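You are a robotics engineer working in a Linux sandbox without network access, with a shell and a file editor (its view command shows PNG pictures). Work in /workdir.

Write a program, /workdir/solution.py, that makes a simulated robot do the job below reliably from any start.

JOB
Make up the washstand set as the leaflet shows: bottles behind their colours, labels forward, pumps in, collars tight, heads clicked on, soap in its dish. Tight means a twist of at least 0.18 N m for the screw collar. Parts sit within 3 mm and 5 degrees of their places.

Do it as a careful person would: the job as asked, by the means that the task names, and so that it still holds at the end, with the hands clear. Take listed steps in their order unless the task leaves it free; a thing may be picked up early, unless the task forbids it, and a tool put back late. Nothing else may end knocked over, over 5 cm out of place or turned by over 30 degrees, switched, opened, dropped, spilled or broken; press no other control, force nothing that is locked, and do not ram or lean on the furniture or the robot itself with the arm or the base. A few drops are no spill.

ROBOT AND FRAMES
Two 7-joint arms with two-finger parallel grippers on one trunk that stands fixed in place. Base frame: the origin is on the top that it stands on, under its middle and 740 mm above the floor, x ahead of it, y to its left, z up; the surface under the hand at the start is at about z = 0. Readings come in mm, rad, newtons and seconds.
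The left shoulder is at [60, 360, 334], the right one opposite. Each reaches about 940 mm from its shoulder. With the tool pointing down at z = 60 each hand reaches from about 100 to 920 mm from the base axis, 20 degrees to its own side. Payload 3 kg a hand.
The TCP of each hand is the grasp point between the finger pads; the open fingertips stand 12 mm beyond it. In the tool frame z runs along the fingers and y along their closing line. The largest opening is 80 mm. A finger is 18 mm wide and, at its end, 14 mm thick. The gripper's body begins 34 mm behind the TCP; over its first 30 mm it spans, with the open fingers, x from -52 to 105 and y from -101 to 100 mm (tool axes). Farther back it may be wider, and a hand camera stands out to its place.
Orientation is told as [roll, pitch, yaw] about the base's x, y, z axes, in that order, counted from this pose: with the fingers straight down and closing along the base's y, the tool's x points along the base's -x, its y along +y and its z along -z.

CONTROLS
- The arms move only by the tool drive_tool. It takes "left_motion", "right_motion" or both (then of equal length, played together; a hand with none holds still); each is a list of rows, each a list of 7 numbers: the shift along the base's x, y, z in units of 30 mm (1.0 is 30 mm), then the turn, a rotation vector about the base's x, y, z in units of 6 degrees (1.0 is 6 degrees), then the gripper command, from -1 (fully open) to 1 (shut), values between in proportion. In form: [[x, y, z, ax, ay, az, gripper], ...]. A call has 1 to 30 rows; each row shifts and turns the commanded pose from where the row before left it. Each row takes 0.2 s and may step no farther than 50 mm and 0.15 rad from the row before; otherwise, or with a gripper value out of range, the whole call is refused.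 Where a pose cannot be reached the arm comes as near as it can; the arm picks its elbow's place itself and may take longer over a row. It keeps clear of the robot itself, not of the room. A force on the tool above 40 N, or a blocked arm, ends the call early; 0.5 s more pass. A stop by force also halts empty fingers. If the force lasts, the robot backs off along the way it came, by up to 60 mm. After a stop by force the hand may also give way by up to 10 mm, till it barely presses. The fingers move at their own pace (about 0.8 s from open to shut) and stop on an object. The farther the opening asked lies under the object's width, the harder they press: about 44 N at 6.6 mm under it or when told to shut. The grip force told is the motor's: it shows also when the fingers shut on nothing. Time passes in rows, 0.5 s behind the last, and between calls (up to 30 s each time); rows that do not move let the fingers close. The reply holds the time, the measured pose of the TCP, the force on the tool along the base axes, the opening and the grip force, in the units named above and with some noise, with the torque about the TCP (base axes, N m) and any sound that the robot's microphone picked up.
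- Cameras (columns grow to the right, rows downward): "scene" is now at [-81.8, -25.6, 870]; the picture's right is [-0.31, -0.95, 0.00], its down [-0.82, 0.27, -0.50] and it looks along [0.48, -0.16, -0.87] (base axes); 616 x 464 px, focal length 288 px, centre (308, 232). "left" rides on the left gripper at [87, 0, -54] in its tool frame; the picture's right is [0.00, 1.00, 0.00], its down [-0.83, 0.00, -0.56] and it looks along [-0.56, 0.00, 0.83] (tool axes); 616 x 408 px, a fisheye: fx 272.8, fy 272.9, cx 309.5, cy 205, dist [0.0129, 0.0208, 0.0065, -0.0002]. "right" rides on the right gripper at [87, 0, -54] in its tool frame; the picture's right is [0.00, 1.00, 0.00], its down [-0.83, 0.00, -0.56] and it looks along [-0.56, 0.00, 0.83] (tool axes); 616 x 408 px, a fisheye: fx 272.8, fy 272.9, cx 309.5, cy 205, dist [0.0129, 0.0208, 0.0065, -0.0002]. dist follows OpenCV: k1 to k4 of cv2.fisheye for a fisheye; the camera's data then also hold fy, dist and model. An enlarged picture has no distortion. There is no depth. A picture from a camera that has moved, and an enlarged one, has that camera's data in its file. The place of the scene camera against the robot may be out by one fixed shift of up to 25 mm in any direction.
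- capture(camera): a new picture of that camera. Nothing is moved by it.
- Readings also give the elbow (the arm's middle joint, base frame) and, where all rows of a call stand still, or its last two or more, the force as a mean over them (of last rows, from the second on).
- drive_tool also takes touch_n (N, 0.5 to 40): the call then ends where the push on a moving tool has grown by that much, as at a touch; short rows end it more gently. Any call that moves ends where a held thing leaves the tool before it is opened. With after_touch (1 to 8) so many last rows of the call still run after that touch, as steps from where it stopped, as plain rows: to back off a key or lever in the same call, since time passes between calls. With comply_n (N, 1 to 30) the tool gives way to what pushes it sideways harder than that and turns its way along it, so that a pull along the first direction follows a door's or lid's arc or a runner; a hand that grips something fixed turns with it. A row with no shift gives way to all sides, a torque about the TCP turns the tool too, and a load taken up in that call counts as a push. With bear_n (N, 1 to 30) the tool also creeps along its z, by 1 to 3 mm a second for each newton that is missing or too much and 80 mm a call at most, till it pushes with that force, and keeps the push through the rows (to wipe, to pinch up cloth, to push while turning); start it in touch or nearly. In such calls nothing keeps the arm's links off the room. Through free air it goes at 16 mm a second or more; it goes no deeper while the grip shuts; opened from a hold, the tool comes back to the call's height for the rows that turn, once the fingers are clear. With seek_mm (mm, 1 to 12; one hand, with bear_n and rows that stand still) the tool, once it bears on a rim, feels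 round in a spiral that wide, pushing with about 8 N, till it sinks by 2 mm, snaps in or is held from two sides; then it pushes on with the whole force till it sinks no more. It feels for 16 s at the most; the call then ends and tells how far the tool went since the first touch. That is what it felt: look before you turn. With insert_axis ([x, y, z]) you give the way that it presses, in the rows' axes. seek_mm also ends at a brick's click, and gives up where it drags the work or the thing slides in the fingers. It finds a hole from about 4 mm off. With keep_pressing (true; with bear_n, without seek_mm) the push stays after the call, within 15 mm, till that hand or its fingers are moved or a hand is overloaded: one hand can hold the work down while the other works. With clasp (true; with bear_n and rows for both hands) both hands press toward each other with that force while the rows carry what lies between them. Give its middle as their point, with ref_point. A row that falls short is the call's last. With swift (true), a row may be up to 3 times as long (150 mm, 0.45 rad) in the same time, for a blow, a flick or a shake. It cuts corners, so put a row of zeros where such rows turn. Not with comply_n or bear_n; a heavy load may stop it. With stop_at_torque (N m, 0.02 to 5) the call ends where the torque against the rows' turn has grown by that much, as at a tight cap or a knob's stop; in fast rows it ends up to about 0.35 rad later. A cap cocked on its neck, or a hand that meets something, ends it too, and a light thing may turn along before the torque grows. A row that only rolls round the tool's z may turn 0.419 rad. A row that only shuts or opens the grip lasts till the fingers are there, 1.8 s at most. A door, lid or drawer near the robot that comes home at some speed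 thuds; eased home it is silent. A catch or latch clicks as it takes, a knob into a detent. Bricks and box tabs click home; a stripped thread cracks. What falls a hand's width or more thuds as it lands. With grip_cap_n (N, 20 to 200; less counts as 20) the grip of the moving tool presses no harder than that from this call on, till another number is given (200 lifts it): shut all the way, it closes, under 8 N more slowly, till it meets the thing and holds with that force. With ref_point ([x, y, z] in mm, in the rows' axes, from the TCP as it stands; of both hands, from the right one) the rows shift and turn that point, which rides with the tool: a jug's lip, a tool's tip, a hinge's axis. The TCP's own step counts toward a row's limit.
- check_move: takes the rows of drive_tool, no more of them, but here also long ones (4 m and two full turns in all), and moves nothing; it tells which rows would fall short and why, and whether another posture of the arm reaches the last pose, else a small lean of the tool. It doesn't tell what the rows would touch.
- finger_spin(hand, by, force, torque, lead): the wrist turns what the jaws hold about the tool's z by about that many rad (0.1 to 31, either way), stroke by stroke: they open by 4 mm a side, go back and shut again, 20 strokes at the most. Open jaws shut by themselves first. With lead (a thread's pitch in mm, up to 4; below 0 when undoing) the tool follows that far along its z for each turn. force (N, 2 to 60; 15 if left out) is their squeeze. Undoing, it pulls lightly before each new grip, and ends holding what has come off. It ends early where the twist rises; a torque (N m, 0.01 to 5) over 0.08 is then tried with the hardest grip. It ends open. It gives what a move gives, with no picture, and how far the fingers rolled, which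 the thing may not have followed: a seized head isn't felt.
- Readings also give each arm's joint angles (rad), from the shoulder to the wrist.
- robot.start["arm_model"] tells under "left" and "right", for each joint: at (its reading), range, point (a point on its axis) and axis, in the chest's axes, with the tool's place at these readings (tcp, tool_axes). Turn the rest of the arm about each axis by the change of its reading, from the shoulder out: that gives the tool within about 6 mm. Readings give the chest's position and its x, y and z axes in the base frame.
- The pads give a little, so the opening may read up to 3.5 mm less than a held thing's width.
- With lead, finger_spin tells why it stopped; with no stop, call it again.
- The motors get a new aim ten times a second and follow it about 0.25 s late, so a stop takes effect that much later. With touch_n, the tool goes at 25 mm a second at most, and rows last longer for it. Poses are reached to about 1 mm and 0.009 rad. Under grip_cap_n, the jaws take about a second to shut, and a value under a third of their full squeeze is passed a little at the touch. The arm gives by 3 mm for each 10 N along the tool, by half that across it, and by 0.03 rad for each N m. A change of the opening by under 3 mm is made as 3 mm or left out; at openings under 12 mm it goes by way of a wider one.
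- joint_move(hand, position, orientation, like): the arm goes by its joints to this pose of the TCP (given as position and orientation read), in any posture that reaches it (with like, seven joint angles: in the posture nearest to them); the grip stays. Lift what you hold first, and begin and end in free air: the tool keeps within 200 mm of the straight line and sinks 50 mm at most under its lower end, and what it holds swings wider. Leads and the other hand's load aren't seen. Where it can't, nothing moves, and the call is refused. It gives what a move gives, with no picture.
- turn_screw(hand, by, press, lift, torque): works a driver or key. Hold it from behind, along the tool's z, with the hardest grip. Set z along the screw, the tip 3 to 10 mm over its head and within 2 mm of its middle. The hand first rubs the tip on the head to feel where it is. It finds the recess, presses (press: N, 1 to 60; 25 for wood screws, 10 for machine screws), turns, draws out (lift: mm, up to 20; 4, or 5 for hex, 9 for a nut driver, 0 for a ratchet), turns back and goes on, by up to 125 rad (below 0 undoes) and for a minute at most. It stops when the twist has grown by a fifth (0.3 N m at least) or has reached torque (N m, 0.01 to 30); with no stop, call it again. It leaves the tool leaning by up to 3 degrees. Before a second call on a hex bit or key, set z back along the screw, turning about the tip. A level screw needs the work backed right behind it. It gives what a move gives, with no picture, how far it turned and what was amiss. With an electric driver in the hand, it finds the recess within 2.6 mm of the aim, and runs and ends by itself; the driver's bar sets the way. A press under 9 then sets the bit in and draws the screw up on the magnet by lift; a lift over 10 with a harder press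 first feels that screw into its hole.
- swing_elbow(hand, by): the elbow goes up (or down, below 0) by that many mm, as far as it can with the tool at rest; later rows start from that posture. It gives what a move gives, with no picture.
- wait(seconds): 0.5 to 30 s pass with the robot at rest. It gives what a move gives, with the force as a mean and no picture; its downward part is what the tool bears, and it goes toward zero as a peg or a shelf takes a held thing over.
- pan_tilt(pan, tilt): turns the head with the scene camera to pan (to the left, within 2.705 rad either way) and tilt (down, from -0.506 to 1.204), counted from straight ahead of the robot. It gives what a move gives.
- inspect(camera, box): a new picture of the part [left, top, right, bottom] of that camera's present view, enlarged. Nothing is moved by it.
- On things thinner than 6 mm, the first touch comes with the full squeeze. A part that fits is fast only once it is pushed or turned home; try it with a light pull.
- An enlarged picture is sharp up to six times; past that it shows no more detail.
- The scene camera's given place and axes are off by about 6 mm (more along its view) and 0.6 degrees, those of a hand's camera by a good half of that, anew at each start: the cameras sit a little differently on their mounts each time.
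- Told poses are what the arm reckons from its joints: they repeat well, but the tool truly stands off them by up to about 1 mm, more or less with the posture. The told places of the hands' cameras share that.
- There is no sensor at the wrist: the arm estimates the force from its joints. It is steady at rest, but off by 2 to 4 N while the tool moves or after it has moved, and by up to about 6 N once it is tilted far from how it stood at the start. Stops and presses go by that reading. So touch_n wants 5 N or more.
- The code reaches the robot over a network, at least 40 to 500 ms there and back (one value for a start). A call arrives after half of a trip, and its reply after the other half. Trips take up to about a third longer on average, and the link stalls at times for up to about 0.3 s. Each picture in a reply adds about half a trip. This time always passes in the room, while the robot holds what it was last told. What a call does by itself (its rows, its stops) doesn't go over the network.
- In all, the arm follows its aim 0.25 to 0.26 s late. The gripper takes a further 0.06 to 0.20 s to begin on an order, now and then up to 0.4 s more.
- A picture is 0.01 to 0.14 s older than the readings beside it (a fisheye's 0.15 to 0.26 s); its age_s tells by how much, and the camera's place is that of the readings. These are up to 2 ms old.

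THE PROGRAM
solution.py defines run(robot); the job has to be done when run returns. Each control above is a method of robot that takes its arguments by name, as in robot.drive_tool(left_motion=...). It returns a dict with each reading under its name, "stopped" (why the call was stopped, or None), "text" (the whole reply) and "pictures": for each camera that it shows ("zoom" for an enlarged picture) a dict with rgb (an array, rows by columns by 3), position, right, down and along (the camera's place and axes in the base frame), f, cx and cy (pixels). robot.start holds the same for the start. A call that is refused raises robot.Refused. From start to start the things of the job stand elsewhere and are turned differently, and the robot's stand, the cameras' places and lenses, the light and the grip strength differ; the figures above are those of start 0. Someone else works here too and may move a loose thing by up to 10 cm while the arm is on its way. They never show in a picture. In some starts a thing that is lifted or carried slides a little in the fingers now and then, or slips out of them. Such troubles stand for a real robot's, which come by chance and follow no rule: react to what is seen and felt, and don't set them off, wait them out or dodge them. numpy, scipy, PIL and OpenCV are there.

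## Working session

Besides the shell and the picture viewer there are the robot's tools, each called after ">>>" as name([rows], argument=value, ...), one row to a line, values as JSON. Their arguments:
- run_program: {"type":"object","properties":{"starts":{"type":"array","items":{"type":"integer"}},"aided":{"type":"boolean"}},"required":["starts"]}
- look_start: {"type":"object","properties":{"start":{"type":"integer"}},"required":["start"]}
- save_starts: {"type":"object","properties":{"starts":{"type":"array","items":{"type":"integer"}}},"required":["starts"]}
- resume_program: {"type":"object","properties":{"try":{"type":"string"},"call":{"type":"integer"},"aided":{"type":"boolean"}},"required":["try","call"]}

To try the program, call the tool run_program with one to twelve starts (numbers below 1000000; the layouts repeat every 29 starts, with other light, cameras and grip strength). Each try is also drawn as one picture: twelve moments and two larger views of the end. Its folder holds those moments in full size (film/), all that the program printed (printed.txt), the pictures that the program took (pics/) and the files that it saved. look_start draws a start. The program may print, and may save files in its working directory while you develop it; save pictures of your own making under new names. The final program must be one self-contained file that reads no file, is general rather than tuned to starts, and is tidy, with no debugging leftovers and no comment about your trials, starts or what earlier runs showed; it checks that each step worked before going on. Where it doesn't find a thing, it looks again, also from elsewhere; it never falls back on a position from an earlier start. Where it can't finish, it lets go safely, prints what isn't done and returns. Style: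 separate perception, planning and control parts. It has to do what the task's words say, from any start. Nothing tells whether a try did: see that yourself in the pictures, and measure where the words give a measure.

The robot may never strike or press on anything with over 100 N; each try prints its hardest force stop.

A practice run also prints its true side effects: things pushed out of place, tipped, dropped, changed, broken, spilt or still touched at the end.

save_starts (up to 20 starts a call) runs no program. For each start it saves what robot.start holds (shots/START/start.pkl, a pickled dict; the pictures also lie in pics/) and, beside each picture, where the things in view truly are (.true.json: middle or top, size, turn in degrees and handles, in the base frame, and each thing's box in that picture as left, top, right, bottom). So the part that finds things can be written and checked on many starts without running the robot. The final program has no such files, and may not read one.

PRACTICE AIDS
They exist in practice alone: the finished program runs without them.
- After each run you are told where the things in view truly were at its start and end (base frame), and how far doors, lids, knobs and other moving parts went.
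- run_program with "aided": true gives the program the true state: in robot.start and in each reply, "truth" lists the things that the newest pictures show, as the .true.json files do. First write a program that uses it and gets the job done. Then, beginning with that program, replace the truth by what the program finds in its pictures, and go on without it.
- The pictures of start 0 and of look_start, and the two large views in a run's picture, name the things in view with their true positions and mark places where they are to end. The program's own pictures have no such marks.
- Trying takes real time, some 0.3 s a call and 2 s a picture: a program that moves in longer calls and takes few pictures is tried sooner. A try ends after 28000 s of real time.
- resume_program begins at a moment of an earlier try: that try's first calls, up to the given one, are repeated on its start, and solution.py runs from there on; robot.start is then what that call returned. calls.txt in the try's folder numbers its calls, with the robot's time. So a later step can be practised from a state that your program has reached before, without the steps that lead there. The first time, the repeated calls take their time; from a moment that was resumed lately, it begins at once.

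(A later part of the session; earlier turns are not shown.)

```bash
cd /workdir && cat src/p4_plan.py
```

```text
# ======================================================================================
# Planning
# ======================================================================================

SHOULDER = np.array([60.0, -360.0, 334.0])       # the kinematics are those of the right arm; see Side for the left
JOINT_RANGE = np.array([[-2.862, -1.728, -2.862, 0.105, -2.862, -0.576, -3.648],
                        [2.862, 1.728, 2.862, 3.037, 2.862, 3.124, 2.077]])
JOINT_RESERVE = np.array([0.1, 0.1, 0.1, 0.02, 0.1, 0.08, 0.08])
PAD_DEPTH = 3.0              # the pads' middle lies this far beyond the TCP
BODY_ROOM = 23.0             # the robot refuses to bring a hand nearer than this to its arms and their feet
FAR = 60.0                   # clearances beyond this count alike


def azimuth_of(points):
    return np.arctan2(points[..., 1] - SHOULDER[1], points[..., 0] - SHOULDER[0])


def radius_of(points):
    return np.linalg.norm(points[..., :2] - SHOULDER[:2], axis=-1)


def heading_of(tool):
    return np.arctan2(-tool[..., 0, 1], tool[..., 1, 1])


def distances(tools, tool):
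    """How far tool poses are from one pose, in mm; a turn counts by what it does to the hand's ends."""
    return np.linalg.norm((tools - tool)[..., :3, :], axis=-2) @ (100, 100, 0, 1)


def arm_frames(joints):
    """The tool's pose, the elbow, the wrist and the wrist's bending axis for rows of joint angles."""
    q1, q2, q3, q4, q5, q6, q7 = joints.T
    upper_arm = turn(2, q1) @ turn(1, q2) @ turn(2, q3)
    forearm = upper_arm @ turn(1, q4)
    hand = forearm @ turn(2, q5) @ turn(1, q6)
    elbow = SHOULDER + upper_arm @ (82.5, 0, 316)
    wrist = elbow + forearm @ (-82.5, 0, 384)
    return make_pose(wrist + hand @ (-88, 0, 207), hand @ turn(2, q7)), elbow, wrist, hand[..., 1]


def own_gaps(joints):
    """How much room the forearm and the hand leave to the arm's own shoulder and column."""
    tools, elbow, wrist, axis = arm_frames(joints)
    hinge = 72 * turn(2, joints[:, 0])[:, :, 1]
    shoulder = SHOULDER + np.stack([hinge, -hinge] + [0 * hinge - drop * UP for drop in (0, 80, 160)])
    balls = [(0.75 * wrist + 0.25 * elbow + 80 * axis, 104), (wrist + 60 * axis, 143), (wrist - 45 * axis, 124)]
    balls += [(tools[:, :3] @ (*centre, 1), reach) for centre, reach in (
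        ((0, 0, -215), 146), ((0, 75, -75), 144), ((0, -75, -75), 144), ((90, 0, -65), 134))]
    return np.min([np.linalg.norm(shoulder - centre, axis=2).min(0) - reach for centre, reach in balls], 0)


def postures(tools, near=None):
    """For each tool pose the easiest joint angles that reach it, and how strained they are (inf: none do).

    The last joint is tried all over its range; the other six then follow in closed form. If near gives joint
    angles for each pose, only such postures count as a short straight move of the tool leads to from those.
    """
    if len(tools) > 300:
        halves = [postures(tools[half], near if near is None else near[half]) for half in (np.s_[:300], np.s_[300:])]
        return tuple(map(np.concatenate, zip(*halves)))
    tip, middle = tools[:, :3, 3], JOINT_RANGE.mean(0)
    q7 = (azimuth_of(tip) - heading_of(tools))[:, None] + np.tile(np.arange(-180, 180, 6) * DEG, 2)
    branch = np.repeat((1, -1), q7.shape[1] // 2)
    hand = tools[:, None, :3, :3] @ turn(2, -q7)
    span = tip[:, None] - hand @ (-88, 0, 207) - SHOULDER
    upper, lower = np.hypot(82.5, 316), np.hypot(82.5, 384)
    with np.errstate(invalid='ignore'):
        q4 = (np.arccos(((span ** 2).sum(2) - upper ** 2 - lower ** 2) / (2 * upper * lower))
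              + np.arctan2(82.5, 316) + np.arctan2(82.5, 384))
        in_forearm = turn(1, -q4) @ (82.5, 0, 316) + (-82.5, 0, 384)
        x, y, z = np.einsum('nkij,nki->jnk', hand, span)
        q6 = branch * np.arccos(in_forearm[..., 2] / np.hypot(x, z)) - np.arctan2(x, z)
        q5 = np.arctan2(0, in_forearm[..., 0]) - np.arctan2(y, x * np.cos(q6) + z * np.sin(q6))
        arm = hand @ turn(1, -q6) @ turn(2, -q5) @ turn(1, -q4)
        side = np.where(arm[..., 2, 0] > 0, -1, 1)
        q1 = np.arctan2(side * arm[..., 1, 2], side * arm[..., 0, 2])
        q2 = side * np.arccos(np.clip(arm[..., 2, 2], -1, 1))
        q3 = np.arctan2(side * arm[..., 2, 1], -side * arm[..., 2, 0])
        joints = middle + wrap(np.stack([q1, q2, q3, q4, q5, q6, q7], -1) - middle)
        spare = np.minimum(joints - JOINT_RANGE[0], JOINT_RANGE[1] - joints) / JOINT_RESERVE
        strain = (2 * ramp(spare, 4, 1).sum(2) + 0.4 * q3 ** 2 + joints[..., 4] ** 2
                  + 20 * ramp((arm @ (82.5, 0, 316))[..., 2], 200, 0))
        strain[~(spare > 1).all(2)] = np.inf
    live = np.isfinite(strain)
    room = own_gaps(joints[live])
    strain[live] += np.where(room > 2, 2 * ramp(room, 30, 0), np.inf)
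    change = np.zeros_like(joints) if near is None else np.nan_to_num(joints - near[:, None])
    strain[np.linalg.norm(change[..., 4:], axis=2) > 1.2] = np.inf
    rows, best = np.arange(len(tools)), (strain + 6 * (change ** 2).sum(2)).argmin(1)
    return np.nan_to_num(joints[rows, best]), strain[rows, best]


@dataclass(eq=False)
class Side:
    """One of the two arms. At the same joint angles, each is the other's mirror image."""
    name: str
    flip: np.ndarray         # the factors that take a point to where it would be for the right arm
    rest: np.ndarray         # the posture while the other arm works
    stations: list           # of the survey, as for the right arm: the azimuth and the hand's lean in degrees
    reach: float             # of the survey

    @property
    def shoulder(self):
        return self.flip * SHOULDER

    @property
    def rest_pose(self):
        return self.tools(self.rest[None])[0]

    def mirrored(self, tools):
        signs = np.r_[self.flip, 1]
        return tools * signs * signs[:, None]

    def radius_of(self, points):
        return radius_of(points[..., :2] * self.flip[:2])

    def heading_to(self, point, inward):
        """The heading from the shoulder to a point, turned by an angle toward the other arm."""
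        return self.flip[1] * (azimuth_of(self.flip * point) + inward)

    def tools(self, joints):
        return self.mirrored(arm_frames(joints)[0])

    def postures(self, tools, near=None):
        return postures(self.mirrored(tools), near)

    def posture_before(self, tool, onward=None):
        """The posture for a tool pose, and its strain; if it can be had, one that leads on to the onward pose."""
        joints, strain = self.postures(tool[None])
        if onward is not None:
            later, later_strain = self.postures(onward[None])
            leading, leading_strain = self.postures(tool[None], later)
            if np.isfinite(later_strain + leading_strain):
                joints, strain = leading, leading_strain
        return joints[0], strain[0]


RIGHT = Side('right', np.array([1, 1, 1]), np.array([0.7, 0, -2.1, 1.3, 0, 1.84, -0.4]),
             [(-62, 21), (-40, -6), (-18, 21), (4, -6), (26, 21), (44, -6), (70, -2), (70, 21)], 330)
LEFT = Side('left', np.array([1, -1, 1]), np.array([0.7, -0.38, 0, 1.48, 0, 2.04, 0.7]),
            [(45, 21), (55, -6), (62, 21), (70, -6), (70, 21)], 420)


def box_gaps(tools, boxes, points, as_drums=False, far=FAR):
    """For each tool pose, the least distance from the boxes that ride on it to the points."""
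    gaps = np.full(len(tools), far)
    boxes = np.array(boxes, np.float32)
    low, high = boxes[:, 0].min(0) - far, boxes[:, 1].max(0) + far
    for index, tool in enumerate(tools):
        local = ((points - tool[:3, 3]) @ tool[:3, :3]).astype(np.float32)
        if as_drums:
            local[:, 0], local[:, 1] = np.hypot(local[:, 0], local[:, 1]), 0
        local = local[((local > low) & (local < high)).all(1)]
        if len(local):
            beyond = np.maximum(boxes[:, 0, None] - local, local - boxes[:, 1, None])
            distances = np.linalg.norm(np.maximum(beyond, 0), axis=2) + np.minimum(beyond.max(2), 0)
            gaps[index] = min(far, distances.min())
    return gaps


def forearm_gaps(joints, points):
    """For each posture, the least distance to the points from the wrist's hub, a drum, and from the forearm."""
    def squares(centres):
        return (centres ** 2).sum(1)[:, None] + (points ** 2).sum(1) - 2 * centres @ points.T
    _, elbow, wrist, axis = arm_frames(joints)
    hub = wrist + 33 * axis
    along = axis @ points.T - (hub * axis).sum(1)[:, None]
    beyond = np.maximum([np.sqrt(abs(squares(hub) - along ** 2)) - 55, abs(along) - 92], 0)
    gaps = [np.hypot(*beyond).min(1, initial=FAR), hub[:, 2] - 55 * np.hypot(*axis.T[:2]) - 92 * abs(axis[:, 2])]
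    for share, aside in ((0.3, 60), (0.3, -40), (0.6, 20), (0.6, -20)):
        centres = wrist + share * (elbow - wrist) + aside * axis
        gaps += [np.sqrt(squares(centres).min(1, initial=1e6)) - 66, centres[:, 2] - 66]
    return np.min(gaps, 0)


def table_gaps(tools, boxes):
    corners = np.vstack([box_corners(extent) for extent in boxes])
    return (tools[:, 2, :3] @ corners.T).min(1) + tools[:, 2, 3]


class Obstacles:
    """The things that the arm has to miss. Hosts are those that the fingers work on; way is how the hand rises."""

    def __init__(self, scene, without=None, hosts=(), way=UP):
        def skins(group):
            return np.vstack([place(thing.pose, thing.shape.skin) for thing in group])
        self.all, self.foreign = skins(scene.others(without)), skins(scene.others(without, *hosts))
        self.tall = self.all[(self.all[:, 2] > 90) & (scene.side.radius_of(self.all) > 110)]
        self.side, self.body, self.barred, self.way = scene.side, skins(scene.body), scene.barred, way

    def clearance(self, tools, joints, opening, load=None):
        """The least gap from fingers, hand, forearm and load (its grasp and boxes) to anything."""
        if not len(tools):
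            return np.zeros(0)
        low, high = tools[:, :3, 3].min(0), tools[:, :3, 3].max(0)

        def near(points, reach):
            return points[np.linalg.norm(points - np.clip(points, low, high), axis=1) < reach + FAR]
        fingers, hand = finger_boxes(opening), np.sort(np.array(HAND_BOXES) * self.side.flip, 1)
        gaps = [box_gaps(tools, fingers, near(self.foreign, 80)), table_gaps(tools, fingers) + 3,
                box_gaps(tools, hand, near(self.all, 180)), table_gaps(tools, hand),
                box_gaps(tools, hand, near(self.body, 180), far=FAR + BODY_ROOM) - BODY_ROOM,
                box_gaps(tools, WRIST_DRUMS, near(self.tall, 300), as_drums=True)]
        if load:
            carried = tools @ inverse(load[0])
            gaps += [box_gaps(carried, load[1], near(self.foreign, 140)), table_gaps(carried, load[1])]
        return np.min(gaps + [forearm_gaps(joints, self.side.flip * near(self.tall, 480))], 0)

    def costs(self, tools, opening, rises=(0,), least=2.5):
        """How awkward each tool pose is, also when lifted by the rises; inf where it can't be had."""
        costs, below = np.zeros(len(tools)), np.zeros((len(tools), 7))
        for rise in sorted(rises):
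            live = np.flatnonzero(np.isfinite(costs))
            lifted = shifted(tools[live], rise * self.way)
            joints, strain = self.side.postures(lifted, below[live] if rise else None)
            below[live] = joints
            gaps, reached = np.zeros(len(live)), np.isfinite(strain)
            gaps[reached] = self.clearance(lifted[reached], joints[reached], opening)
            for tool in self.barred:
                strain += 15 * ramp(distances(lifted, tool), 110, 30)
            costs[live] = np.where(gaps > least, np.maximum(costs[live], strain + 30 / np.maximum(gaps, 1)), np.inf)
        return costs


@dataclass
class Grasps:
    """Ways to hold a part. Those of one family are alike once the part is in its place."""
    poses: np.ndarray        # the tool in the part's frame
    widths: np.ndarray
    families: np.ndarray
    costs: np.ndarray


def tip_drop(lean):
    """How far the fingertips reach below the pads' middle at a lean in degrees."""
    return 9 * np.cos(lean * DEG) + 9.5 * abs(np.sin(lean * DEG))


def grasps_of(kind, cramped=False):
    """The grasps on a standing part, or the wider choice for one that is hard to get at."""
    grips, leans, depths, offsets = kind.grips, kind.leans, (0,), (0,)
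    if cramped:
        leans, depths, offsets = range(-32, 57, 3), (0, 4), (-7, 7)
        if not kind.look_alike:
            grips = [(heading + aside, *rest) for heading, *rest in grips for aside in (-5, 0, 5)]
    spout = np.vstack([tube((0, -y, 17.8), (0, -y - 1, 17.8), 3.3) for y in range(13, 36, 3)])
    rows, families = [], {}
    for (heading, width, y, cost), lean, depth, offset in itertools.product(grips, leans, depths, offsets):
        rotation = tool_rotation(heading * DEG, lean * DEG)
        pads = (0, y, max(kind.grip_height, kind.tip_floor + tip_drop(lean))) + offset * turn(2, heading * DEG)[:, 0]
        pose = make_pose(pads - (PAD_DEPTH + depth) * rotation[:, 2], rotation)
        if kind is HEADS and y == 0 and box_gaps(pose[None], finger_boxes(width), spout)[0] < 1:
            continue
        mirrored = kind.symmetry == 180 and heading >= 180
        family = (heading % kind.symmetry if kind.symmetry else 0, -y if mirrored else y, lean, depth, offset)
        rows.append((pose, width, families.setdefault(family, len(families)), cost + (lean / 18) ** 2 + depth / 2))
    return Grasps(*map(np.array, zip(*rows)))


def fallen_grasps(part):
    """The grasps on a part that has fallen over, with the fingers closing on the level and clear of its floor."""
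    axis, rows = part.pose[:3, 2], []
    for point, line, width in part.kind.holds:
        across = part.pose[:3, :3] @ line
        if abs(across[2]) > 0.72:
            continue
        if abs(axis[2]) < 0.7 and not line[2]:
            across = np.cross(axis, UP)
        for side, lean in itertools.product((0, np.pi), range(-35, 56, 5)):
            rotation = tool_rotation(np.arctan2(-across[0], across[1]) + side, lean * DEG)
            pads = place(part.pose, point)
            pads[2] = max(pads[2], max(part.floor, 0) + 0.5 + tip_drop(lean))
            tool = make_pose(pads - PAD_DEPTH * rotation[:, 2], rotation)
            rows.append((inverse(part.pose) @ tool, width, 0, (lean / 30) ** 2))
    return Grasps(*map(np.array, zip(*rows)))


def grasp_costs(obstacles, grasps, pose, play, rises, wanted=None):
    """The cost of each grasp on a part at this pose, with the fingers so much wider than the part."""
    tools = pose @ grasps.poses
    usable = np.full(len(tools), True) if wanted is None else wanted
    costs = np.full(len(tools), np.inf)
    for width in set(grasps.widths[usable]):
        group = usable & (grasps.widths == width)
        costs[group] = obstacles.costs(tools[group], min(80, width + play), rises)
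    return costs


def best_pairs(grasps, picks, puts):
    """(cost, grasp to pick with, grasp to put down with) for each family, the cheapest first."""
< truncated lines 294-434 >
...inf, None)
    for farther in (0, 60, 130):
        tools = view_poses(points.mean(0), distance + farther, headings, np.array(leans) * DEG)
        costs = obstacles.costs(tools, 80, least=18) + np.where(tools[:, 2, 3] < lowest, np.inf, farther / 15)
        costs += 0.5 * np.linalg.norm(scene.side.postures(tools)[0] - joints, axis=1)
        costs += 20 * ramp(tools[:, 0, 3], 100, 0)
        if heading is not None:
            costs += 4 * abs(wrap(heading_of(tools) - heading))
        for cost, tool in zip(costs[costs < best[0]], tools[costs < best[0]]):
            eye = place(tool, CAMERA_IN_TOOL[:3, 3])
            unseen = blocked(eye, points + 0.1 * (eye - points), screens)
            if normals is not None:
                unseen |= (unit(eye - points) * normals).sum(1) < 0.3
            if unseen.mean() < 0.85 and cost + 30 * unseen.mean() < best[0]:
                best = (cost + 30 * unseen.mean(), tool)
    if best[1] is None:
        raise NoWay('there is no place to look from')
    return best[1]


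PICK_PLAY, PUT_PLAY = 16, 10         # by so much the fingers open wider than the part
LOW_HOVER = 10
TIPS_APART = 12                      # the opening with which the fingertips press and push
NUDGE = 65                           # so far a part is pushed
DETOUR = 14                          # the cost of putting a part down on its way
LAID, FLIPPED = 60, 120              # the cost of leaving it on its side, or upside down


@dataclass
class Transfer:
    """A way to take a part: the tool in the part's frame when it grips, and as it counts from then on."""
    cost: float
    part: Thing
    pick: np.ndarray
    put: np.ndarray
    width: float
    direct: bool = True      # the part can go on to its seat without being put down
    cramped: bool = False    # the hand has room only close to the grasp

    @property
    def hover(self):
        return LOW_HOVER if self.cramped else HOVER

    @property
    def lift(self):
        return LOW_HOVER if self.cramped else self.part.kind.lift


def pick_costs(scene, part, grasps, hosts, wanted=None, cramped=False):
    hosts = [part] + [host for host in hosts if np.linalg.norm((host.middle - part.middle)[:2]) < host.shape.radius]
    rises = (0, LOW_HOVER) if cramped else {0, HOVER, part.kind.lift}
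    return grasp_costs(Obstacles(scene, hosts=hosts), grasps, part.pose, PICK_PLAY, rises, wanted)


def put_costs(scene, part, grasps, seat, wanted=None):
    obstacles = Obstacles(scene, part, seat.hosts, seat.way())
    return grasp_costs(obstacles, grasps, seat.goal(), PUT_PLAY, {0, HOVER, seat.rise}, wanted)


def plan_transfers(scene, part, seat):
    """The ways to take an upright part straight to its seat, one for each family of grasps."""
    grasps = grasps_of(part.kind)
    picks = pick_costs(scene, part, grasps, seat.hosts + seat.sources)
    puts = put_costs(scene, part, grasps, seat, np.isin(grasps.families, grasps.families[np.isfinite(picks)]))
    return [Transfer(cost, part, grasps.poses[pick], grasps.poses[put], grasps.widths[pick])
            for cost, pick, put in best_pairs(grasps, picks, puts)]


def open_places(scene, part, lying):
    """Some bare places on the table, far from the other things and easy to reach.

    A part that is to stand goes within the left arm's reach; for one that is to lie, the choice is wider.
    """
    things = Obstacles(scene, part).all
    room = cKDTree(things[things[:, 2] < 300, :2]).query(scene.bare)[0]
    merits = (np.minimum(room, 120) - 0.15 * abs(scene.side.radius_of(scene.bare) - 450)
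              - np.maximum(290 - radius_of(scene.bare), 0)
              - 0.03 * np.linalg.norm(scene.bare - part.pose[:2, 3], axis=1)
              - 0.3 * (not lying) * np.maximum(LEFT.radius_of(scene.bare) - 750, 0))
    count, spacing = (12, 90) if lying else (5, 60)
    chosen = []
    for index in np.argsort(-merits):
        if room[index] > 50 and all(np.linalg.norm(scene.bare[index] - other) > spacing for other in chosen):
            chosen.append(scene.bare[index])
    return [(*spot, 0) for spot in chosen[:count]]


def ways_to_rest(part, grasp, width):
    """(cost, pose) for the ways in which the table lets a part be put down with this grasp, the best first.

    Best is upright, or so nearly that the part falls onto its foot; next, on its side.
    """
    fingers, rests = grasp[:3, 2], []
    for cost, down, spare in ((0, -UP, part.kind.rights), (LAID, unit(fingers * (1, 1, 0)), 15), (FLIPPED, UP, 0)):
        for miss in range(0, spare + 1, 5) if down @ fingers > -0.5 and down @ down > 0.5 else ():
            below = down + np.tan(miss * DEG) * unit(fingers - (fingers @ down) * down)
            rest = part.shape.resting(unit(below))
            tool = (rest @ grasp)[None]
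            fall = max(0, -table_gaps(tool, finger_boxes(width))[0])
            if unit(below) @ fingers > 0.45 and fall < 4 and table_gaps(tool, HAND_BOXES)[0] + fall > 4:
                topple = place(rest, part.shape.bulk)[2] / 2 if cost else 0
                rests.append((cost + miss / 3 + fall + topple, raised(rest, fall)))
    return rests


def aside_poses(scene, part, grasp, width):
    """(cost, pose) for where a part held by this grasp can be let go: in the open, or a pump in its stand."""
    obstacles = Obstacles(scene, part)
    for cost, rest in ways_to_rest(part, grasp, width):
        spots = open_places(scene, part, lying=tilt_of(rest) > 45 * DEG)
        if part.kind is INSERTS and tilt_of(rest) < DEG:
            spots = [(hole - rest)[:3, 3] for hole in scene.holes() if not scene.part_at(hole[:3, 3], part)]
        if spots:
            goals = np.array([flat_pose(*spot, yaw * DEG) @ rest for spot in spots for yaw in ALL_ROUND[::2]])
            costs = obstacles.costs(goals @ grasp, min(80, width + PUT_PLAY), (0, part.kind.lift))
            costs += cost + np.repeat(np.arange(len(spots)), len(goals) // len(spots))
            if np.isfinite(costs.min()):
                return [(costs[index], goals[index]) for index in np.argsort(costs)[:np.isfinite(costs).sum()]]
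    return []


def plan_aside(scene, part, grasp, width, seat=None):
    """The pose in which to put a part down for a while, such that it then gets on well: onto its foot, or to a seat."""
    def to_foot(pose):
        moved.pose = pose
        return (pick_costs(later, moved, grasps, [], wanted) + grasps.costs).min()

    def to_seat(pose):
        moved.pose = flat_pose(*pose[:2, 3], 0, yaw_of(pose))
        pairs = best_pairs(grasps, pick_costs(later, moved, grasps, [], wanted), puts)
        return pairs[0][0] if pairs else np.inf

    choices = aside_poses(scene, part, grasp, width)
    if not choices:
        raise Trouble(f'there is no place to put the {part.name} down')
    later, moved = copy.copy(scene), copy.copy(part)
    later.things, moved.pose = scene.others(part) + [moved], choices[0][1]
    if tilt_of(moved.pose) > 45 * DEG:
        grasps, onward = fallen_grasps(moved), to_foot
        state = LAID if tilt_of(moved.pose) < 135 * DEG else FLIPPED
        wanted = np.array([any(cost < state for cost, _ in ways_to_rest(part, *hold))
                           for hold in zip(grasps.poses, grasps.widths)])
    elif seat and part.kind is not INSERTS and part.front_known:
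        grasps, onward, choices = grasps_of(part.kind), to_seat, choices[:24]
        puts = put_costs(scene, part, grasps, seat)
        wanted = np.isin(grasps.families, grasps.families[np.isfinite(puts)])
    else:
        return moved.pose
    return min(choices, key=lambda choice: choice[0] + min(99, onward(choice[1])))[1]


def grip_cost(scene, part):
    """The cost of the easiest grasp on a part where it is."""
    grasps = grasps_of(part.kind) if part.upright else fallen_grasps(part)
    return (pick_costs(scene, part, grasps, []) + grasps.costs).min()


def hemmed_in(scene, caddy):
    """The small loose parts that will be much harder to grip once the bottles stand in the caddy with their pumps."""
    later = copy.copy(scene)
    later.things = scene.others(*scene.loose(BOTTLES), *scene.loose(INSERTS))
    for x, (shape, height) in itertools.product(POCKET_X, ((BOTTLE, 0), (INSERT, NECK_TOP))):
        later.add('', shape, caddy.pose @ flat_pose(x, POCKET_Y, POCKET_FLOOR + height))
    return [part for kind in (COLLARS, HEADS, SOAPS) for part in scene.loose(kind)
            if np.linalg.norm(part.middle - caddy.middle) < 240
            and grip_cost(later, part) >= max(12, grip_cost(scene, part) + 2)]


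def plan_nudges(scene, part):
    """(cost, the tool's first pose, its shift, the part's pose after it) for pushes of a part into the open."""
    later, moved = copy.copy(scene), copy.copy(part)
    later.things = scene.others(part) + [moved]
    around, middle = Obstacles(scene, part).all, place(part.pose, part.shape.bulk)
    skin = place(part.pose, part.shape.skin) - middle
    rotations = np.array([tool_rotation(heading * DEG, lean * DEG) for heading in ALL_ROUND for lean in LEANS[:9:2]])
    plans = []
    for way in ring(1, 0, 16):
        poses = np.array([shifted(part.pose, share * NUDGE * way) for share in np.linspace(0, 1, 4)])
        gaps = box_gaps(poses, part.shape.boxes, around)
        strays = [np.linalg.norm(scene.bare - pose[:2, 3], axis=1).min() for pose in poses]
        if gaps.min() < min(gaps[0] - 1, 3) or strays[-1] > max(strays[0], 60):
            continue
        moved.pose = poses[-1]
        back = (skin[abs(skin @ np.cross(UP, way)) < 22] @ way).min() - 26
        starts = make_pose(np.r_[(middle + back * way)[:2], np.clip(middle[2], 16, 26)], rotations)
        costs = Obstacles(scene).costs(starts, TIPS_APART, (0, HOVER))
        for share, rises in ((0.5, (0,)), (1, (0, HOVER))):
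            live = np.isfinite(costs)
            costs[live] += Obstacles(later, hosts=[moved]).costs(shifted(starts[live], share * (NUDGE + 10) * way),
                                                                 TIPS_APART, rises)
        if np.isfinite(costs.min()):
            cost = costs.min() + min(grip_cost(later, moved), 60) - gaps[-1] / 4
            plans.append((cost, starts[costs.argmin()], (NUDGE + 10) * way, moved.pose))
    return plans


def plan_rescue(scene, part, hosts):
    """The best ways, if there are any, to take a part such that it can be put down in the open, upright if it can."""
    plans = []
    for cramped in (False, True):
        if cramped and (any(plan.cost < 2 * DETOUR + 10 for plan in plans) or part.pose[2, 3] > 100):
            break
        grasps = grasps_of(part.kind, cramped) if part.upright else fallen_grasps(part)
        leans = (180 - tilt_of(grasps.poses) / DEG) * part.upright
        costs = pick_costs(scene, part, grasps, hosts, cramped=cramped) + grasps.costs + np.maximum(leans - 40, 0) / 4
        choices = [(costs[index] + rest[0], index) for index in np.argsort(costs)[:min(150, np.isfinite(costs).sum())]
                   for rest in ways_to_rest(part, grasps.poses[index], grasps.widths[index])[:1]]
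        for hope, index in sorted(choices)[:25]:
            grasp, width = grasps.poses[index], grasps.widths[index]
            for cost, _ in aside_poses(scene, part, grasp, width)[:1]:
                plans.append(Transfer(costs[index] + cost * (not part.upright) + DETOUR + 10 * cramped,
                                      part, grasp, grasp, width, False, cramped))
            if plans and plans[-1].cramped == cramped and plans[-1].cost < hope + DETOUR + 10 * cramped + 20:
                break
    return plans


def peep_pose(obstacles, tool, opening, load, points, poor):
    """A pose at or beside the given one from which the load leaves the points in view, unlike the poor ones."""
    away = turn(2, heading_of(tool))[:, 0]
    tools = np.array([spun(shifted(tool, aside * away + up * UP), tool[:3, 3], angle * DEG)
                      for angle in (0, 25, -25, 45, -45)[:5 if poor else 1]
                      for aside, up in ((0, 0), (15, 0), (30, 0), (30, 20), (45, 15), (0, 30), (60, 25))])
    joints, strain = obstacles.side.postures(tools)
    gaps = obstacles.clearance(tools, joints, opening, load)
    costs = np.arange(len(tools)) * 0.02 + sum(abs(wrap(heading_of(tools) - heading_of(pose))) < 0.3 for pose in poor)
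    for index, pose in enumerate(tools):
        screens = [(pose, hand_screens(opening)), (pose @ inverse(load[0]), np.array(load[1]) + [[-3], [3]])]
        costs[index] += blocked(place(pose, CAMERA_IN_TOOL[:3, 3]), points, screens).mean()
    costs[1:][np.isinf(strain[1:]) | (gaps[1:] < min(8, gaps[0] - 0.5))] = np.inf
    return tools[costs.argmin()]


def plan_strokes(scene, stack, collar):
    """The tool in the collar's frame at the start of a clockwise stroke, and the angle free for the stroke."""
    grasps, obstacles = grasps_of(COLLARS), Obstacles(scene, hosts=stack)
    grasps.poses = raised(grasps.poses, 1.5)
    tight = flat_pose(*collar.pose[:2, 3], POCKET_FLOOR + COLLAR_TIGHT)
    costs = grasp_costs(obstacles, grasps, tight, 12, (0, HOVER)) + grasps.costs
    wrists = scene.side.postures(tight @ grasps.poses)[0][:, 6]
    best = (np.inf, None, 0)
    for family in set(grasps.families):
        members = np.flatnonzero(grasps.families == family)
        for first, steps in itertools.product(range(len(members)), (2, 3, 4, 6, 8)):
            span = members[(first - np.arange(steps + 1)) % len(members)]
            cost = costs[span].max() + 30 / steps
            if cost < best[0] and (abs(np.diff(wrists[span])) < 0.7).all():
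                best = (cost, grasps.poses[span[0]], steps * 2 * np.pi / len(members))
    if best[1] is None:
        raise NoRoom('there is no room to turn the collar')
    return best[1:]


def plan_press(scene, stack):
    """The tool's pose when the fingertips, or their lower edges if the hand leans, rest on the top of a head."""
    top, tools, costs = place(stack[-1].pose, HEAD_TOP * UP), [], []
    for heading, lean in itertools.product(ALL_ROUND, LEANS):
        rotation = tool_rotation(heading * DEG, lean * DEG)
        tools.append(make_pose(top - rotation @ (-np.clip(lean, -8, 8), 0, 12), rotation))
        costs.append((lean / 10) ** 2)
    costs += Obstacles(scene, hosts=stack).costs(np.array(tools), TIPS_APART, (0, HOVER))
    if np.isinf(costs.min()):
        raise NoRoom('there is no room to press the head')
    return tools[costs.argmin()]


def plan_regrip(scene, stack, start, goal):
    """The grasp, and its width, with which the top part of a stack can be led from one pose to another."""
    grasps, obstacles = grasps_of(stack[-1].kind), Obstacles(scene, hosts=stack)
    costs = grasps.costs + sum(grasp_costs(obstacles, grasps, pose, PICK_PLAY, (0, HOVER)) for pose in (start, goal))
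    if np.isinf(costs.min()):
        raise NoRoom(f'there is no room to grip the {stack[-1].name} in the set')
    return grasps.poses[costs.argmin()], grasps.widths[costs.argmin()]
```

```bash
cd /workdir && sed -n 1,430p src/p6_job.py
```

```text
# ======================================================================================
# The job
# ======================================================================================

TRIES = 4                    # of one step, before all is looked over anew
MISHAPS = 16                 # so often the work is taken up again


class Scout:
    """Moves the working arm's camera about and finds the things."""

    def __init__(self, robot):
        self.arm, self.idle = Arm(robot, RIGHT), Arm(robot, LEFT)
        self.scene = Scene()
        self.caddy = self.colours = None
        self.held = self.grasp = None        # the part in the fingers, and the tool's pose in that part's frame
        self.sweeps = 0
        self.empty_spots = []                # (colour, spot) for each spot that was examined in vain
        self.trail = []                      # the postures by which the arm came to where it is

    @property
    def load(self):
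        return self.held and (self.grasp, self.held.shape.boxes)

    def route_to(self, goal):
        """A route to a posture. If none is found from here, the empty hand first goes back the way it came."""
        arm, obstacles, retreat = self.arm, Obstacles(self.scene, self.held), self.trail[::-1]
        try:
            return plan_route(obstacles, arm.joints, goal, arm.width, self.load, retreat)
        except NoWay:
            if self.held or not retreat or abs(retreat[0] - arm.joints).max() > 0.1:
                raise
        return retreat[:-1] + plan_route(obstacles, retreat[-1], goal, arm.width)

    def travel(self, tool, opening=None, onward=None):
        """Takes the hand to a pose, round or over what is in the way, and sets empty fingers to an opening.

        If the hand is to go straight on to another pose, the arm takes the posture that suits that one.
        """
        arm = self.arm
        joints, strain = arm.side.posture_before(tool, onward)
        if opening is not None and opening < arm.opening:
            arm.grip(opening)
        try:
            if np.isinf(strain):
                raise NoWay('a pose is out of reach')
            route = self.route_to(joints)
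            arm.follow(route)
            self.trail = route
        except Trouble:
            self.scene.barred.append(tool)
            raise
        if opening is not None and opening > arm.opening:
            arm.grip(opening)

    def change_hands(self):
        """Takes the working arm to its rest and goes on with the other one, whose camera is calibrated if need be."""
        self.arm.follow(self.route_to(self.arm.side.rest))
        self.arm, self.idle, self.trail = self.idle, self.arm, []
        self.scene.use(self.arm.side, self.idle.side)
        if not self.arm.calibration.done:
            self.measure_caddy(self.sweep())

    def look_at(self, points, margin, **wishes):
        for _ in range(2):
            with suppress(NoWay):
                self.travel(plan_view(self.scene, self.arm.joints, points, **wishes), 80)
                return self.arm.zoom(points, margin)
        raise NoWay('the arm gets to no place to look from')

    def sweep(self):
        """Wide pictures of the table, each time from other places. A camera's first ones tell the table's tints."""
        pictures, tools = [], survey_poses(self.arm.side, self.sweeps)
        self.sweeps += 1
        for tool in tools[np.isfinite(Obstacles(self.scene).costs(tools, 80, least=15))]:
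            with suppress(Trouble):
                self.travel(tool, 80)
                pictures.append(self.arm.capture())
        if len(pictures) < 3:
            raise Trouble('the table cannot be looked over')
        if not self.arm.calibration.done:
            self.arm.calibration.wood = wood_tints(pictures)
        return pictures

    def survey(self):
        """Looks over the table, forgets what is no longer in its place and searches for what is missing."""
        scene, first = self.scene, self.colours is None
        wide = self.sweep()
        if first:
            self.find_fixtures(wide)
        else:
            self.follow_caddy(wide)
            scene.things = [thing for thing in scene.things
                            if not thing.kind or thing.seated or is_there(wide, thing)]
            if scene.missing(INSERTS, 'pale') == INSERTS.number:
                self.follow_stand(wide)
        if scene.missing(INSERTS, 'pale'):
            with suppress(Trouble):
                self.find_pumps()
        for kinds in ([BOTTLES], [SOAPS], [COLLARS, HEADS], [INSERTS]):
            for colour in kinds[0].colours:
                self.find_parts(wide, colour, kinds)
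        if scene.bare is None:
            scene.bare = find_bare_table(wide, [thing for thing in scene.things if thing.kind or thing.colour])
        dbg_scene(self)

    def find_fixtures(self, wide):
        """Finds the leaflet, the caddy and the stand, calibrates the camera and reads the caddy's colours."""
        scene = self.scene
        scene.things = [thing for thing in scene.things if not thing.colour]
        found = []
        for name, shape, find in (('leaflet', LEAFLET, find_leaflet), ('caddy', CADDY, find_caddy),
                                  ('stand', STAND, find_stand)):
            score, pose = find(wide, scene.screens())
            dbg(name, round(score, 2))
            if score < 0.5:
                raise Trouble(f'the {name} was not found')
            found.append(scene.add(name, shape, pose, 'pale'))
        leaflet, self.caddy, scene.stand = found
        wall = scene.add('wall', WALL, leaflet.pose, 'pale')
        close = self.measure_caddy(wide)
        leaflet.pose = wall.pose = fit_pose(wide, LEAFLET, 'pale', leaflet.pose, ON_TABLE,
                                            scene.screens(leaflet, wall), COARSE[2:] + FINE[:2]).pose
        self.colours = mark_colours(close, self.caddy)

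    def measure_caddy(self, wide):
        """Looks at the caddy from all sides and fits its pose, and with it the mount of a camera that is new to use."""
        caddy, calibration, close = self.caddy, self.arm.calibration, []
        mount_slack = None if calibration.done else (4, 4, 4, 0.008, 0.008, 0.008)
        for angle in (170, 80, -10, -100):
            with suppress(Trouble):
                close.append(self.look_at(caddy.corners, 0, distance=250, leans=(0, 12),
                                          heading=self.arm.side.heading_to(caddy.middle, angle * DEG)))
        fit = fit_pose(close + wide, CADDY, 'pale', caddy.pose, (30, 30, 0.3, 0.002, 0.002, 0.3),
                       self.scene.screens(caddy), COARSE[1:] + FINE, mount_slack=mount_slack)
        dbg('calibrated', fit.sharp, calibration.mount[:3, 3], rotation_vector(calibration.mount[:3, :3]) / DEG, len(close), vs_truth(caddy, fit.pose))
        if fit.sharp < max(0.6, 0.8 - 0.05 * self.sweeps) or len(close) < 2:
            raise Trouble('the caddy is not where it seemed to be')
        self.shift_caddy(flat_pose(*fit.pose[:2, 3], 0, yaw_of(fit.pose)))
        calibration.done = True
        return close

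    def shift_caddy(self, pose):
        """Notes a new pose for the caddy and for all that sits in it."""
        move = pose @ inverse(self.caddy.pose)
        for thing in self.scene.things:
            if thing.seated or thing is self.caddy:
                thing.pose = move @ thing.pose

    def follow_caddy(self, wide):
        """Makes sure that the caddy is still in its place, or else finds it again."""
        def fit_at(pose):
            self.shift_caddy(pose)
            return fit_pose(wide, CADDY, 'pale', pose, ON_TABLE, scene.screens(caddy), COARSE[2:] + FINE[:2])
        caddy, scene = self.caddy, self.scene
        fit = fit_at(caddy.pose)
        dbg('caddy again', round(fit.sharp, 2), round(distances(fit.pose, caddy.pose), 1))
        if fit.sharp < 0.8 or distances(fit.pose, caddy.pose) > 7:
            _, found = find_caddy(wide, scene.screens(caddy, *(thing for thing in scene.things if thing.kind)))
            self.shift_caddy(max(fit, fit_at(found), key=lambda fit: fit.sharp).pose)
            self.measure_caddy(wide)

    def follow_stand(self, wide):
        """Searches for the stand anew, for when none of the pumps is where it was."""
        score, pose = find_stand(wide, self.scene.screens(self.scene.stand))
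        if score > 0.5:
            self.scene.stand.pose = pose

    def find_pumps(self):
        """Fits the pumps in their stand, and the stand to them."""
        scene, holes = self.scene, self.scene.holes()
        picture = self.look_at(np.array([hole[:3, 3] + 15 * UP for hole in holes]), 35, lowest=220)
        scene.things = scene.others(*(pump for pump in scene.loose(INSERTS) if pump.upright))
        fits = [fit_pose([picture], INSERT, 'pale', hole, resting_slack(INSERTS, hole, 0.3), scene.screens())
                for hole in holes]
        dbg('pumps', [round(float(fit.score), 2) for fit in fits])
        pumps = [scene.add_part(INSERTS, 'pale', fit.pose) for fit in fits if fit.score > SURE]
        if len(pumps) == 3:
            row = np.array([pump.pose[:2, 3] for pump in pumps])
            scene.stand.pose = flat_pose(*row.mean(0), 0, np.arctan2(*(row[2] - row[0])[::-1]))

    def find_parts(self, wide, colour, kinds):
        """Examines the spots of a colour in the wide pictures, new ones first, till these kinds are all found."""
        scene = self.scene

        def missing():
            return sum(max(0, scene.missing(kind, colour)) for kind in kinds)

        def misses(spot):
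            return sum(sought == colour and np.linalg.norm(spot - other) < 25 for sought, other in self.empty_spots)
        for height, radius in kinds[0].spots:
            spots = find_spots(wide, colour, height, radius, scene.fixed()) if missing() else []
            spots = sorted((spot for spot in spots if not scene.part_at(spot)), key=misses)
            for spot in spots[:missing() + min(2 + self.sweeps, 7)]:
                if missing() and not scene.part_at(spot):
                    with suppress(Trouble):
                        self.examine(spot, radius, colour, kinds, SURE if misses(spot) > 1 else CLEAR)
                    if not scene.part_at(spot):
                        self.empty_spots.append((colour, spot))

    def examine(self, spot, radius, colour, kinds, least=SURE):
        """Looks closely at a spot and notes the missing part that is there. A fallen one is seen from two sides."""
        scene, height = self.scene, spot[2]
        points, margin = spot + box_corners(box(radius, radius, height)), 70 if INSERTS in kinds else 35
        pictures = [self.look_at(points, margin)]
        spot = next((point for point in find_spots(pictures, colour, height, radius, scene.things)
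                     if np.linalg.norm(point - spot) < 1.5 * radius), spot)
        kind, fit = identify(pictures, kinds, colour, spot, level_at(spot, self.caddy), scene.screens())
        if fit.certain and tilt_of(fit.pose) > 20 * DEG:
            with suppress(Trouble):
                pictures.append(self.look_at(points, margin, heading=heading_of(self.arm.tool) + np.pi / 2))
                kind, fit = identify(pictures, kinds, colour, spot, level_at(spot, self.caddy), scene.screens())
        dbg('spot', colour, 0, spot, kind and kind.name, round(fit.score, 2), round(fit.sharp, 2), round(fit.seen, 2), kind and round(tilt_of(fit.pose) / DEG), kind and vs_truth(Thing(f'{colour} bottle' if kind is BOTTLES else kind.name, kind.shape, fit.pose, colour, kind), fit.pose))
        if fit.certain and fit.score > least and scene.missing(kind, colour) > 0:
            part = scene.add_part(kind, colour, fit.pose)
            if kind is BOTTLES:
                self.find_label(part, pictures)

    def look_at_sides(self, bottles, sides):
        patches = [side_patch(bottle, side) for bottle in bottles for side in sides]
        points = np.vstack([points[::5] for points, _ in patches])
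        normals = np.repeat([normal for _, normal in patches], len(points) // len(patches), 0)
        return self.look_at(points, 60, distance=240, leans=(-25, -12, 0, 50), normals=normals)

    def find_label(self, bottle, pictures):
        """Looks round a standing bottle till its label is found, and makes that side the front of its frame."""
        bottle.front_known = False
        with suppress(Trouble):
            while bottle.upright:
                signs = label_signs(pictures, bottle, self.scene.screens(bottle))
                side = label_side(signs)
                dbg('label', signs, side)
                if side is not None:
                    bottle.pose, bottle.front_known = bottle.pose @ flat_pose(0, 0, 0, side * np.pi / 2), True
                if side is not None or len(pictures) > TRIES:
                    return
                open_sides = np.flatnonzero(~(signs < 0.25))
                pictures.append(self.look_at_sides([bottle], open_sides if len(open_sides) else range(4)))


@dataclass
class Seat:
    """Where a part goes: a place in the frame of its host, met from above."""
    host: Thing
    position: np.ndarray
    facing: Thing                # the thing that gives the direction
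    rise: float                  # the part hangs clear this far above its goal
    catch: float                 # a part that stops higher than this above the goal has missed it
    marks: np.ndarray            # points of the host that the camera needs to see
    hosts: list                  # the things that the fingers work close to
    sources: list                # the things that may hold the part beforehand
    slant: float = 0.0           # the way up from the goal leans to the front by this much

    def goal(self):
        return flat_pose(*place(self.host.pose, self.position), yaw_of(self.facing.pose))

    def way(self):
        return UP - self.slant * self.facing.pose[:3, 1]

    def over(self, grasp):
        """The tool's pose when the part hangs clear of its goal."""
        return shifted(self.goal() @ grasp, self.rise * self.way())

    def landmarks(self):
        return place(self.host.pose, self.marks)

    def refit(self, picture, scene):
        """Fits the host anew. If it stands out too little for that, it follows a thing that it is joined to."""
        for least, thing in [(0.5, self.host)] + [(0, thing) for thing in self.hosts[::-1] or [self.host]]:
            slack = (3, 3, 0.3, 0.003, 0.003, 1e-4 if thing.kind in (INSERTS, COLLARS) else 0.02)
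            fit = fit_pose([picture], thing.shape, thing.colour, thing.pose, slack, scene.screens(thing),
                           COARSE[3:] + FINE)
            dbg('host', thing.name, 'score', round(fit.score, 2), 'sharp', round(fit.sharp, 2), 'seen', round(fit.seen, 2), 'moved', (fit.pose - thing.pose)[:3, 3], vs_truth(thing, fit.pose))
            if fit.sharp > 0.6 and fit.score > least:
                self.host.pose = shifted(self.host.pose, (fit.pose - thing.pose)[:3, 3] * (1, 1, 0))
                thing.pose = fit.pose
                return
        raise Trouble(f'the {self.host.name} is not where it was')


class Worker(Scout):
    """Takes parts up and puts them down."""

    def forget(self, *parts):
        self.scene.things = self.scene.others(*parts)

    def hover(self, tool, opening, height=HOVER):
        self.travel(raised(tool, height), opening, onward=tool)

    def reach_for(self, planner):
        """Takes the hand to above the grasp of the cheapest plan that the arm finds a way to. Tells that plan."""
        for _ in range(TRIES):
            plan = min(planner(), key=lambda plan: plan.cost, default=None)
            if plan is None:
                break
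            dbg('==', plan.part.name, 'cost', round(plan.cost, 1), 'lean', round(180 - tilt_of(plan.pick) / DEG), 't', self.arm.reading['t'], '' if plan.direct else 'DETOUR', 'CRAMPED' * plan.cramped)
            with suppress(NoWay):
                if plan.cramped:
                    self.confirm(plan.part, self.look_at(plan.part.corners, 15))
                self.hover(plan.part.pose @ plan.pick, min(80, plan.width + PICK_PLAY), plan.hover)
                return plan
        raise NoRoom('a part cannot be gripped where it is')

    def confirm(self, part, picture):
        """Fits a loose part anew. It has to be about where it was; if it isn't seen, it is forgotten."""
        fit, before = fit_resting(picture, part, self.scene.screens(part)), copy.copy(part)
        dbg('take', part.name, 'score', round(fit.score, 2), 'sharp', round(fit.sharp, 2), 'seen', round(fit.seen, 2), 'moved', round(distances(fit.pose, part.pose), 1), vs_truth(part, fit.pose))
        part.pose = fit.pose
        moved = angle_between(part.pose, before.pose) > 12 * DEG or np.linalg.norm(part.middle - before.middle) > 8
        seen = fit.score > LIKELY and fit.sharp > (0.85 if moved else 0.6)
        if not seen or moved and part.kind is BOTTLES:
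            self.forget(part)
        if moved or not seen:
            raise Trouble(f'the {part.name} is not where it was')

    def descend(self, tool, part):
        """Lowers the open fingers round a part. A pose that they don't get to is shunned from then on."""
        with suppress(Trouble):
            touched = self.arm.feel(tool, step=5, force=8)
            if distances(self.arm.tool, tool) < (4 if touched else 6):
                return
        self.scene.barred.append(tool)
        raise Trouble(f'the hand did not get down to the {part.name}')

    def take(self, plan):
        """Looks at a part from above its grasp, grips it and lifts it. A fallen part is gripped gently, low down."""
        arm, part = self.arm, plan.part
        self.confirm(part, arm.zoom(part.corners, 15))
        tool = part.pose @ plan.pick
        arm.settle(raised(tool, plan.hover))
        self.descend(raised(arm.aim, -plan.hover), part)
        if table_gaps(tool[None], finger_boxes(arm.width))[0] < 2 and arm.feel(raised(arm.aim, -4), step=1.5):
            arm.glide(raised(arm.aim, 0.8))
        arm.grip(0, grip_cap_n=part.kind.squeeze if part.upright else min(part.kind.squeeze, 26))
        dbg('width', arm.width, plan.width, arm.told('grip_force'))
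        if not -4 < arm.width - plan.width < 2.5:
            self.forget(part)
            raise Trouble(f'the grip missed the {part.name}')
        self.held, self.grasp = part, plan.put
        lifted = raised(arm.aim, plan.lift)
        arm.trace([raised(arm.aim, min(16, plan.lift))], step=4)
        arm.glide(lifted, step=12)

    def see_load(self, also=(), least=LIKELY):
        """Sees how the load sits in the fingers. Tells the picture, which shows some more points too, or None."""
        arm, part = self.arm, self.held
        if arm.width < 3:
            raise Trouble(f'the {part.name} has left the fingers')
        part.pose = arm.tool @ inverse(self.grasp)
        picture = arm.zoom(np.vstack([part.corners, *also]), 8)
        fit = fit_held(picture, part, self.grasp, self.scene.screens(part))
        dbg('held', part.name, 'score', round(fit.score, 2), 'sharp', round(fit.sharp, 2), 'seen', round(fit.seen, 2), 'slip', (inverse(part.pose) @ fit.pose)[:3, 3], round(angle_between(fit.pose, part.pose) / DEG, 1), vs_truth(part, fit.pose))
        if fit.score < least:
            return None
        part.pose, self.grasp = fit.pose, inverse(fit.pose) @ arm.tool
        return picture

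    def bring(self, tool, goal):
        """Takes the loaded hand to a pose on the load's way to a goal; straight there if that is near."""
        if distances(self.arm.tool, tool) > 90:
            self.travel(tool, onward=goal @ self.grasp)
        else:
            self.arm.glide(tool, step=12)

    def aim_load(self, seat):
        """Sees how the load sits in the fingers and where its seat is, till it hangs right above that.

        If the load stands out too little from what is behind it, the hand turns for another look.
        """
        arm, scene, poor = self.arm, self.scene, []
        for _ in range(TRIES + 1):
            over, obstacles = seat.over(self.grasp), Obstacles(scene, self.held, seat.hosts, seat.way())
            self.bring(peep_pose(obstacles, over, arm.width, self.load, seat.landmarks(), poor), seat.goal())
            picture = self.see_load(seat.landmarks(), SURE if len(poor) < 3 else LIKELY)
            if not picture:
                poor.append(arm.aim)
                continue
            seat.refit(picture, scene)
            if np.isinf(obstacles.costs((seat.goal() @ self.grasp)[None], arm.width, (0, seat.rise), -1.5)[0]):
                raise Trouble(f'the {self.held.name} sits badly in the fingers')
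            if distances(seat.over(self.grasp), over) < 10:
                arm.settle(seat.over(self.grasp))
                return
        raise Trouble(f'the {self.held.name} is not seen at rest in the fingers')

    def lower(self, rise, way=UP):
        """Lowers the load from so far above its goal till it touches. Tells how far above the goal it then is."""
        arm = self.arm
        bottom = shifted(arm.aim, -(rise + 4) * way)
        if not (rise > 40 and arm.feel(shifted(bottom, 30 * way), step=5)):
            arm.feel(bottom, step=2.5)
        return arm.tool[2, 3] - bottom[2, 3] - 4

    def grope(self, rise, catch, way=UP):
        """Lowers the load into a hole. If it stops above catch, it is lifted and tried a little aside, all round."""
        arm = self.arm
        height = self.lower(rise, way)
        over, rise = raised(arm.aim, 4), height + 4
        for angle in heading_of(over) + np.array((0, 180, 60, 240, 120, 300)) * DEG:
            dbg('touch at', round(height, 1))
            if height < catch:
                break
            arm.trace([raised(arm.aim, 4), shifted(over, 1.7 * turn(2, angle)[:, 0])], step=4)
            height = self.lower(rise)
        return height

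    def centre_load(self, seat):
        """Sees how far the load is off the middle of the wide seat that it rests in, and takes that out."""
        picture = self.see_load(seat.landmarks(), SURE)
        if picture:
            seat.refit(picture, self.scene)
            miss = (seat.goal() - self.held.pose)[:3, 3] * (1, 1, 0)
            dbg('centre', miss)
            if 0.8 < np.linalg.norm(miss) < 5:
                over = shifted(self.arm.tool, miss + 3 * UP)
                self.arm.glide(raised(self.arm.tool, 3))
                self.arm.settle(over)
                self.lower(3)

    def let_go(self, way=UP):
        """Opens the fingers a little and draws them off upward."""
        arm = self.arm
        if self.held:
            self.held.pose = arm.tool @ inverse(self.grasp)
        self.held = self.grasp = None
        if arm.opening == 0:
            arm.grip(min(80, max(arm.width, arm.gripped) + PUT_PLAY + 1))
        arm.glide(shifted(arm.aim, HOVER * way), step=10)
```

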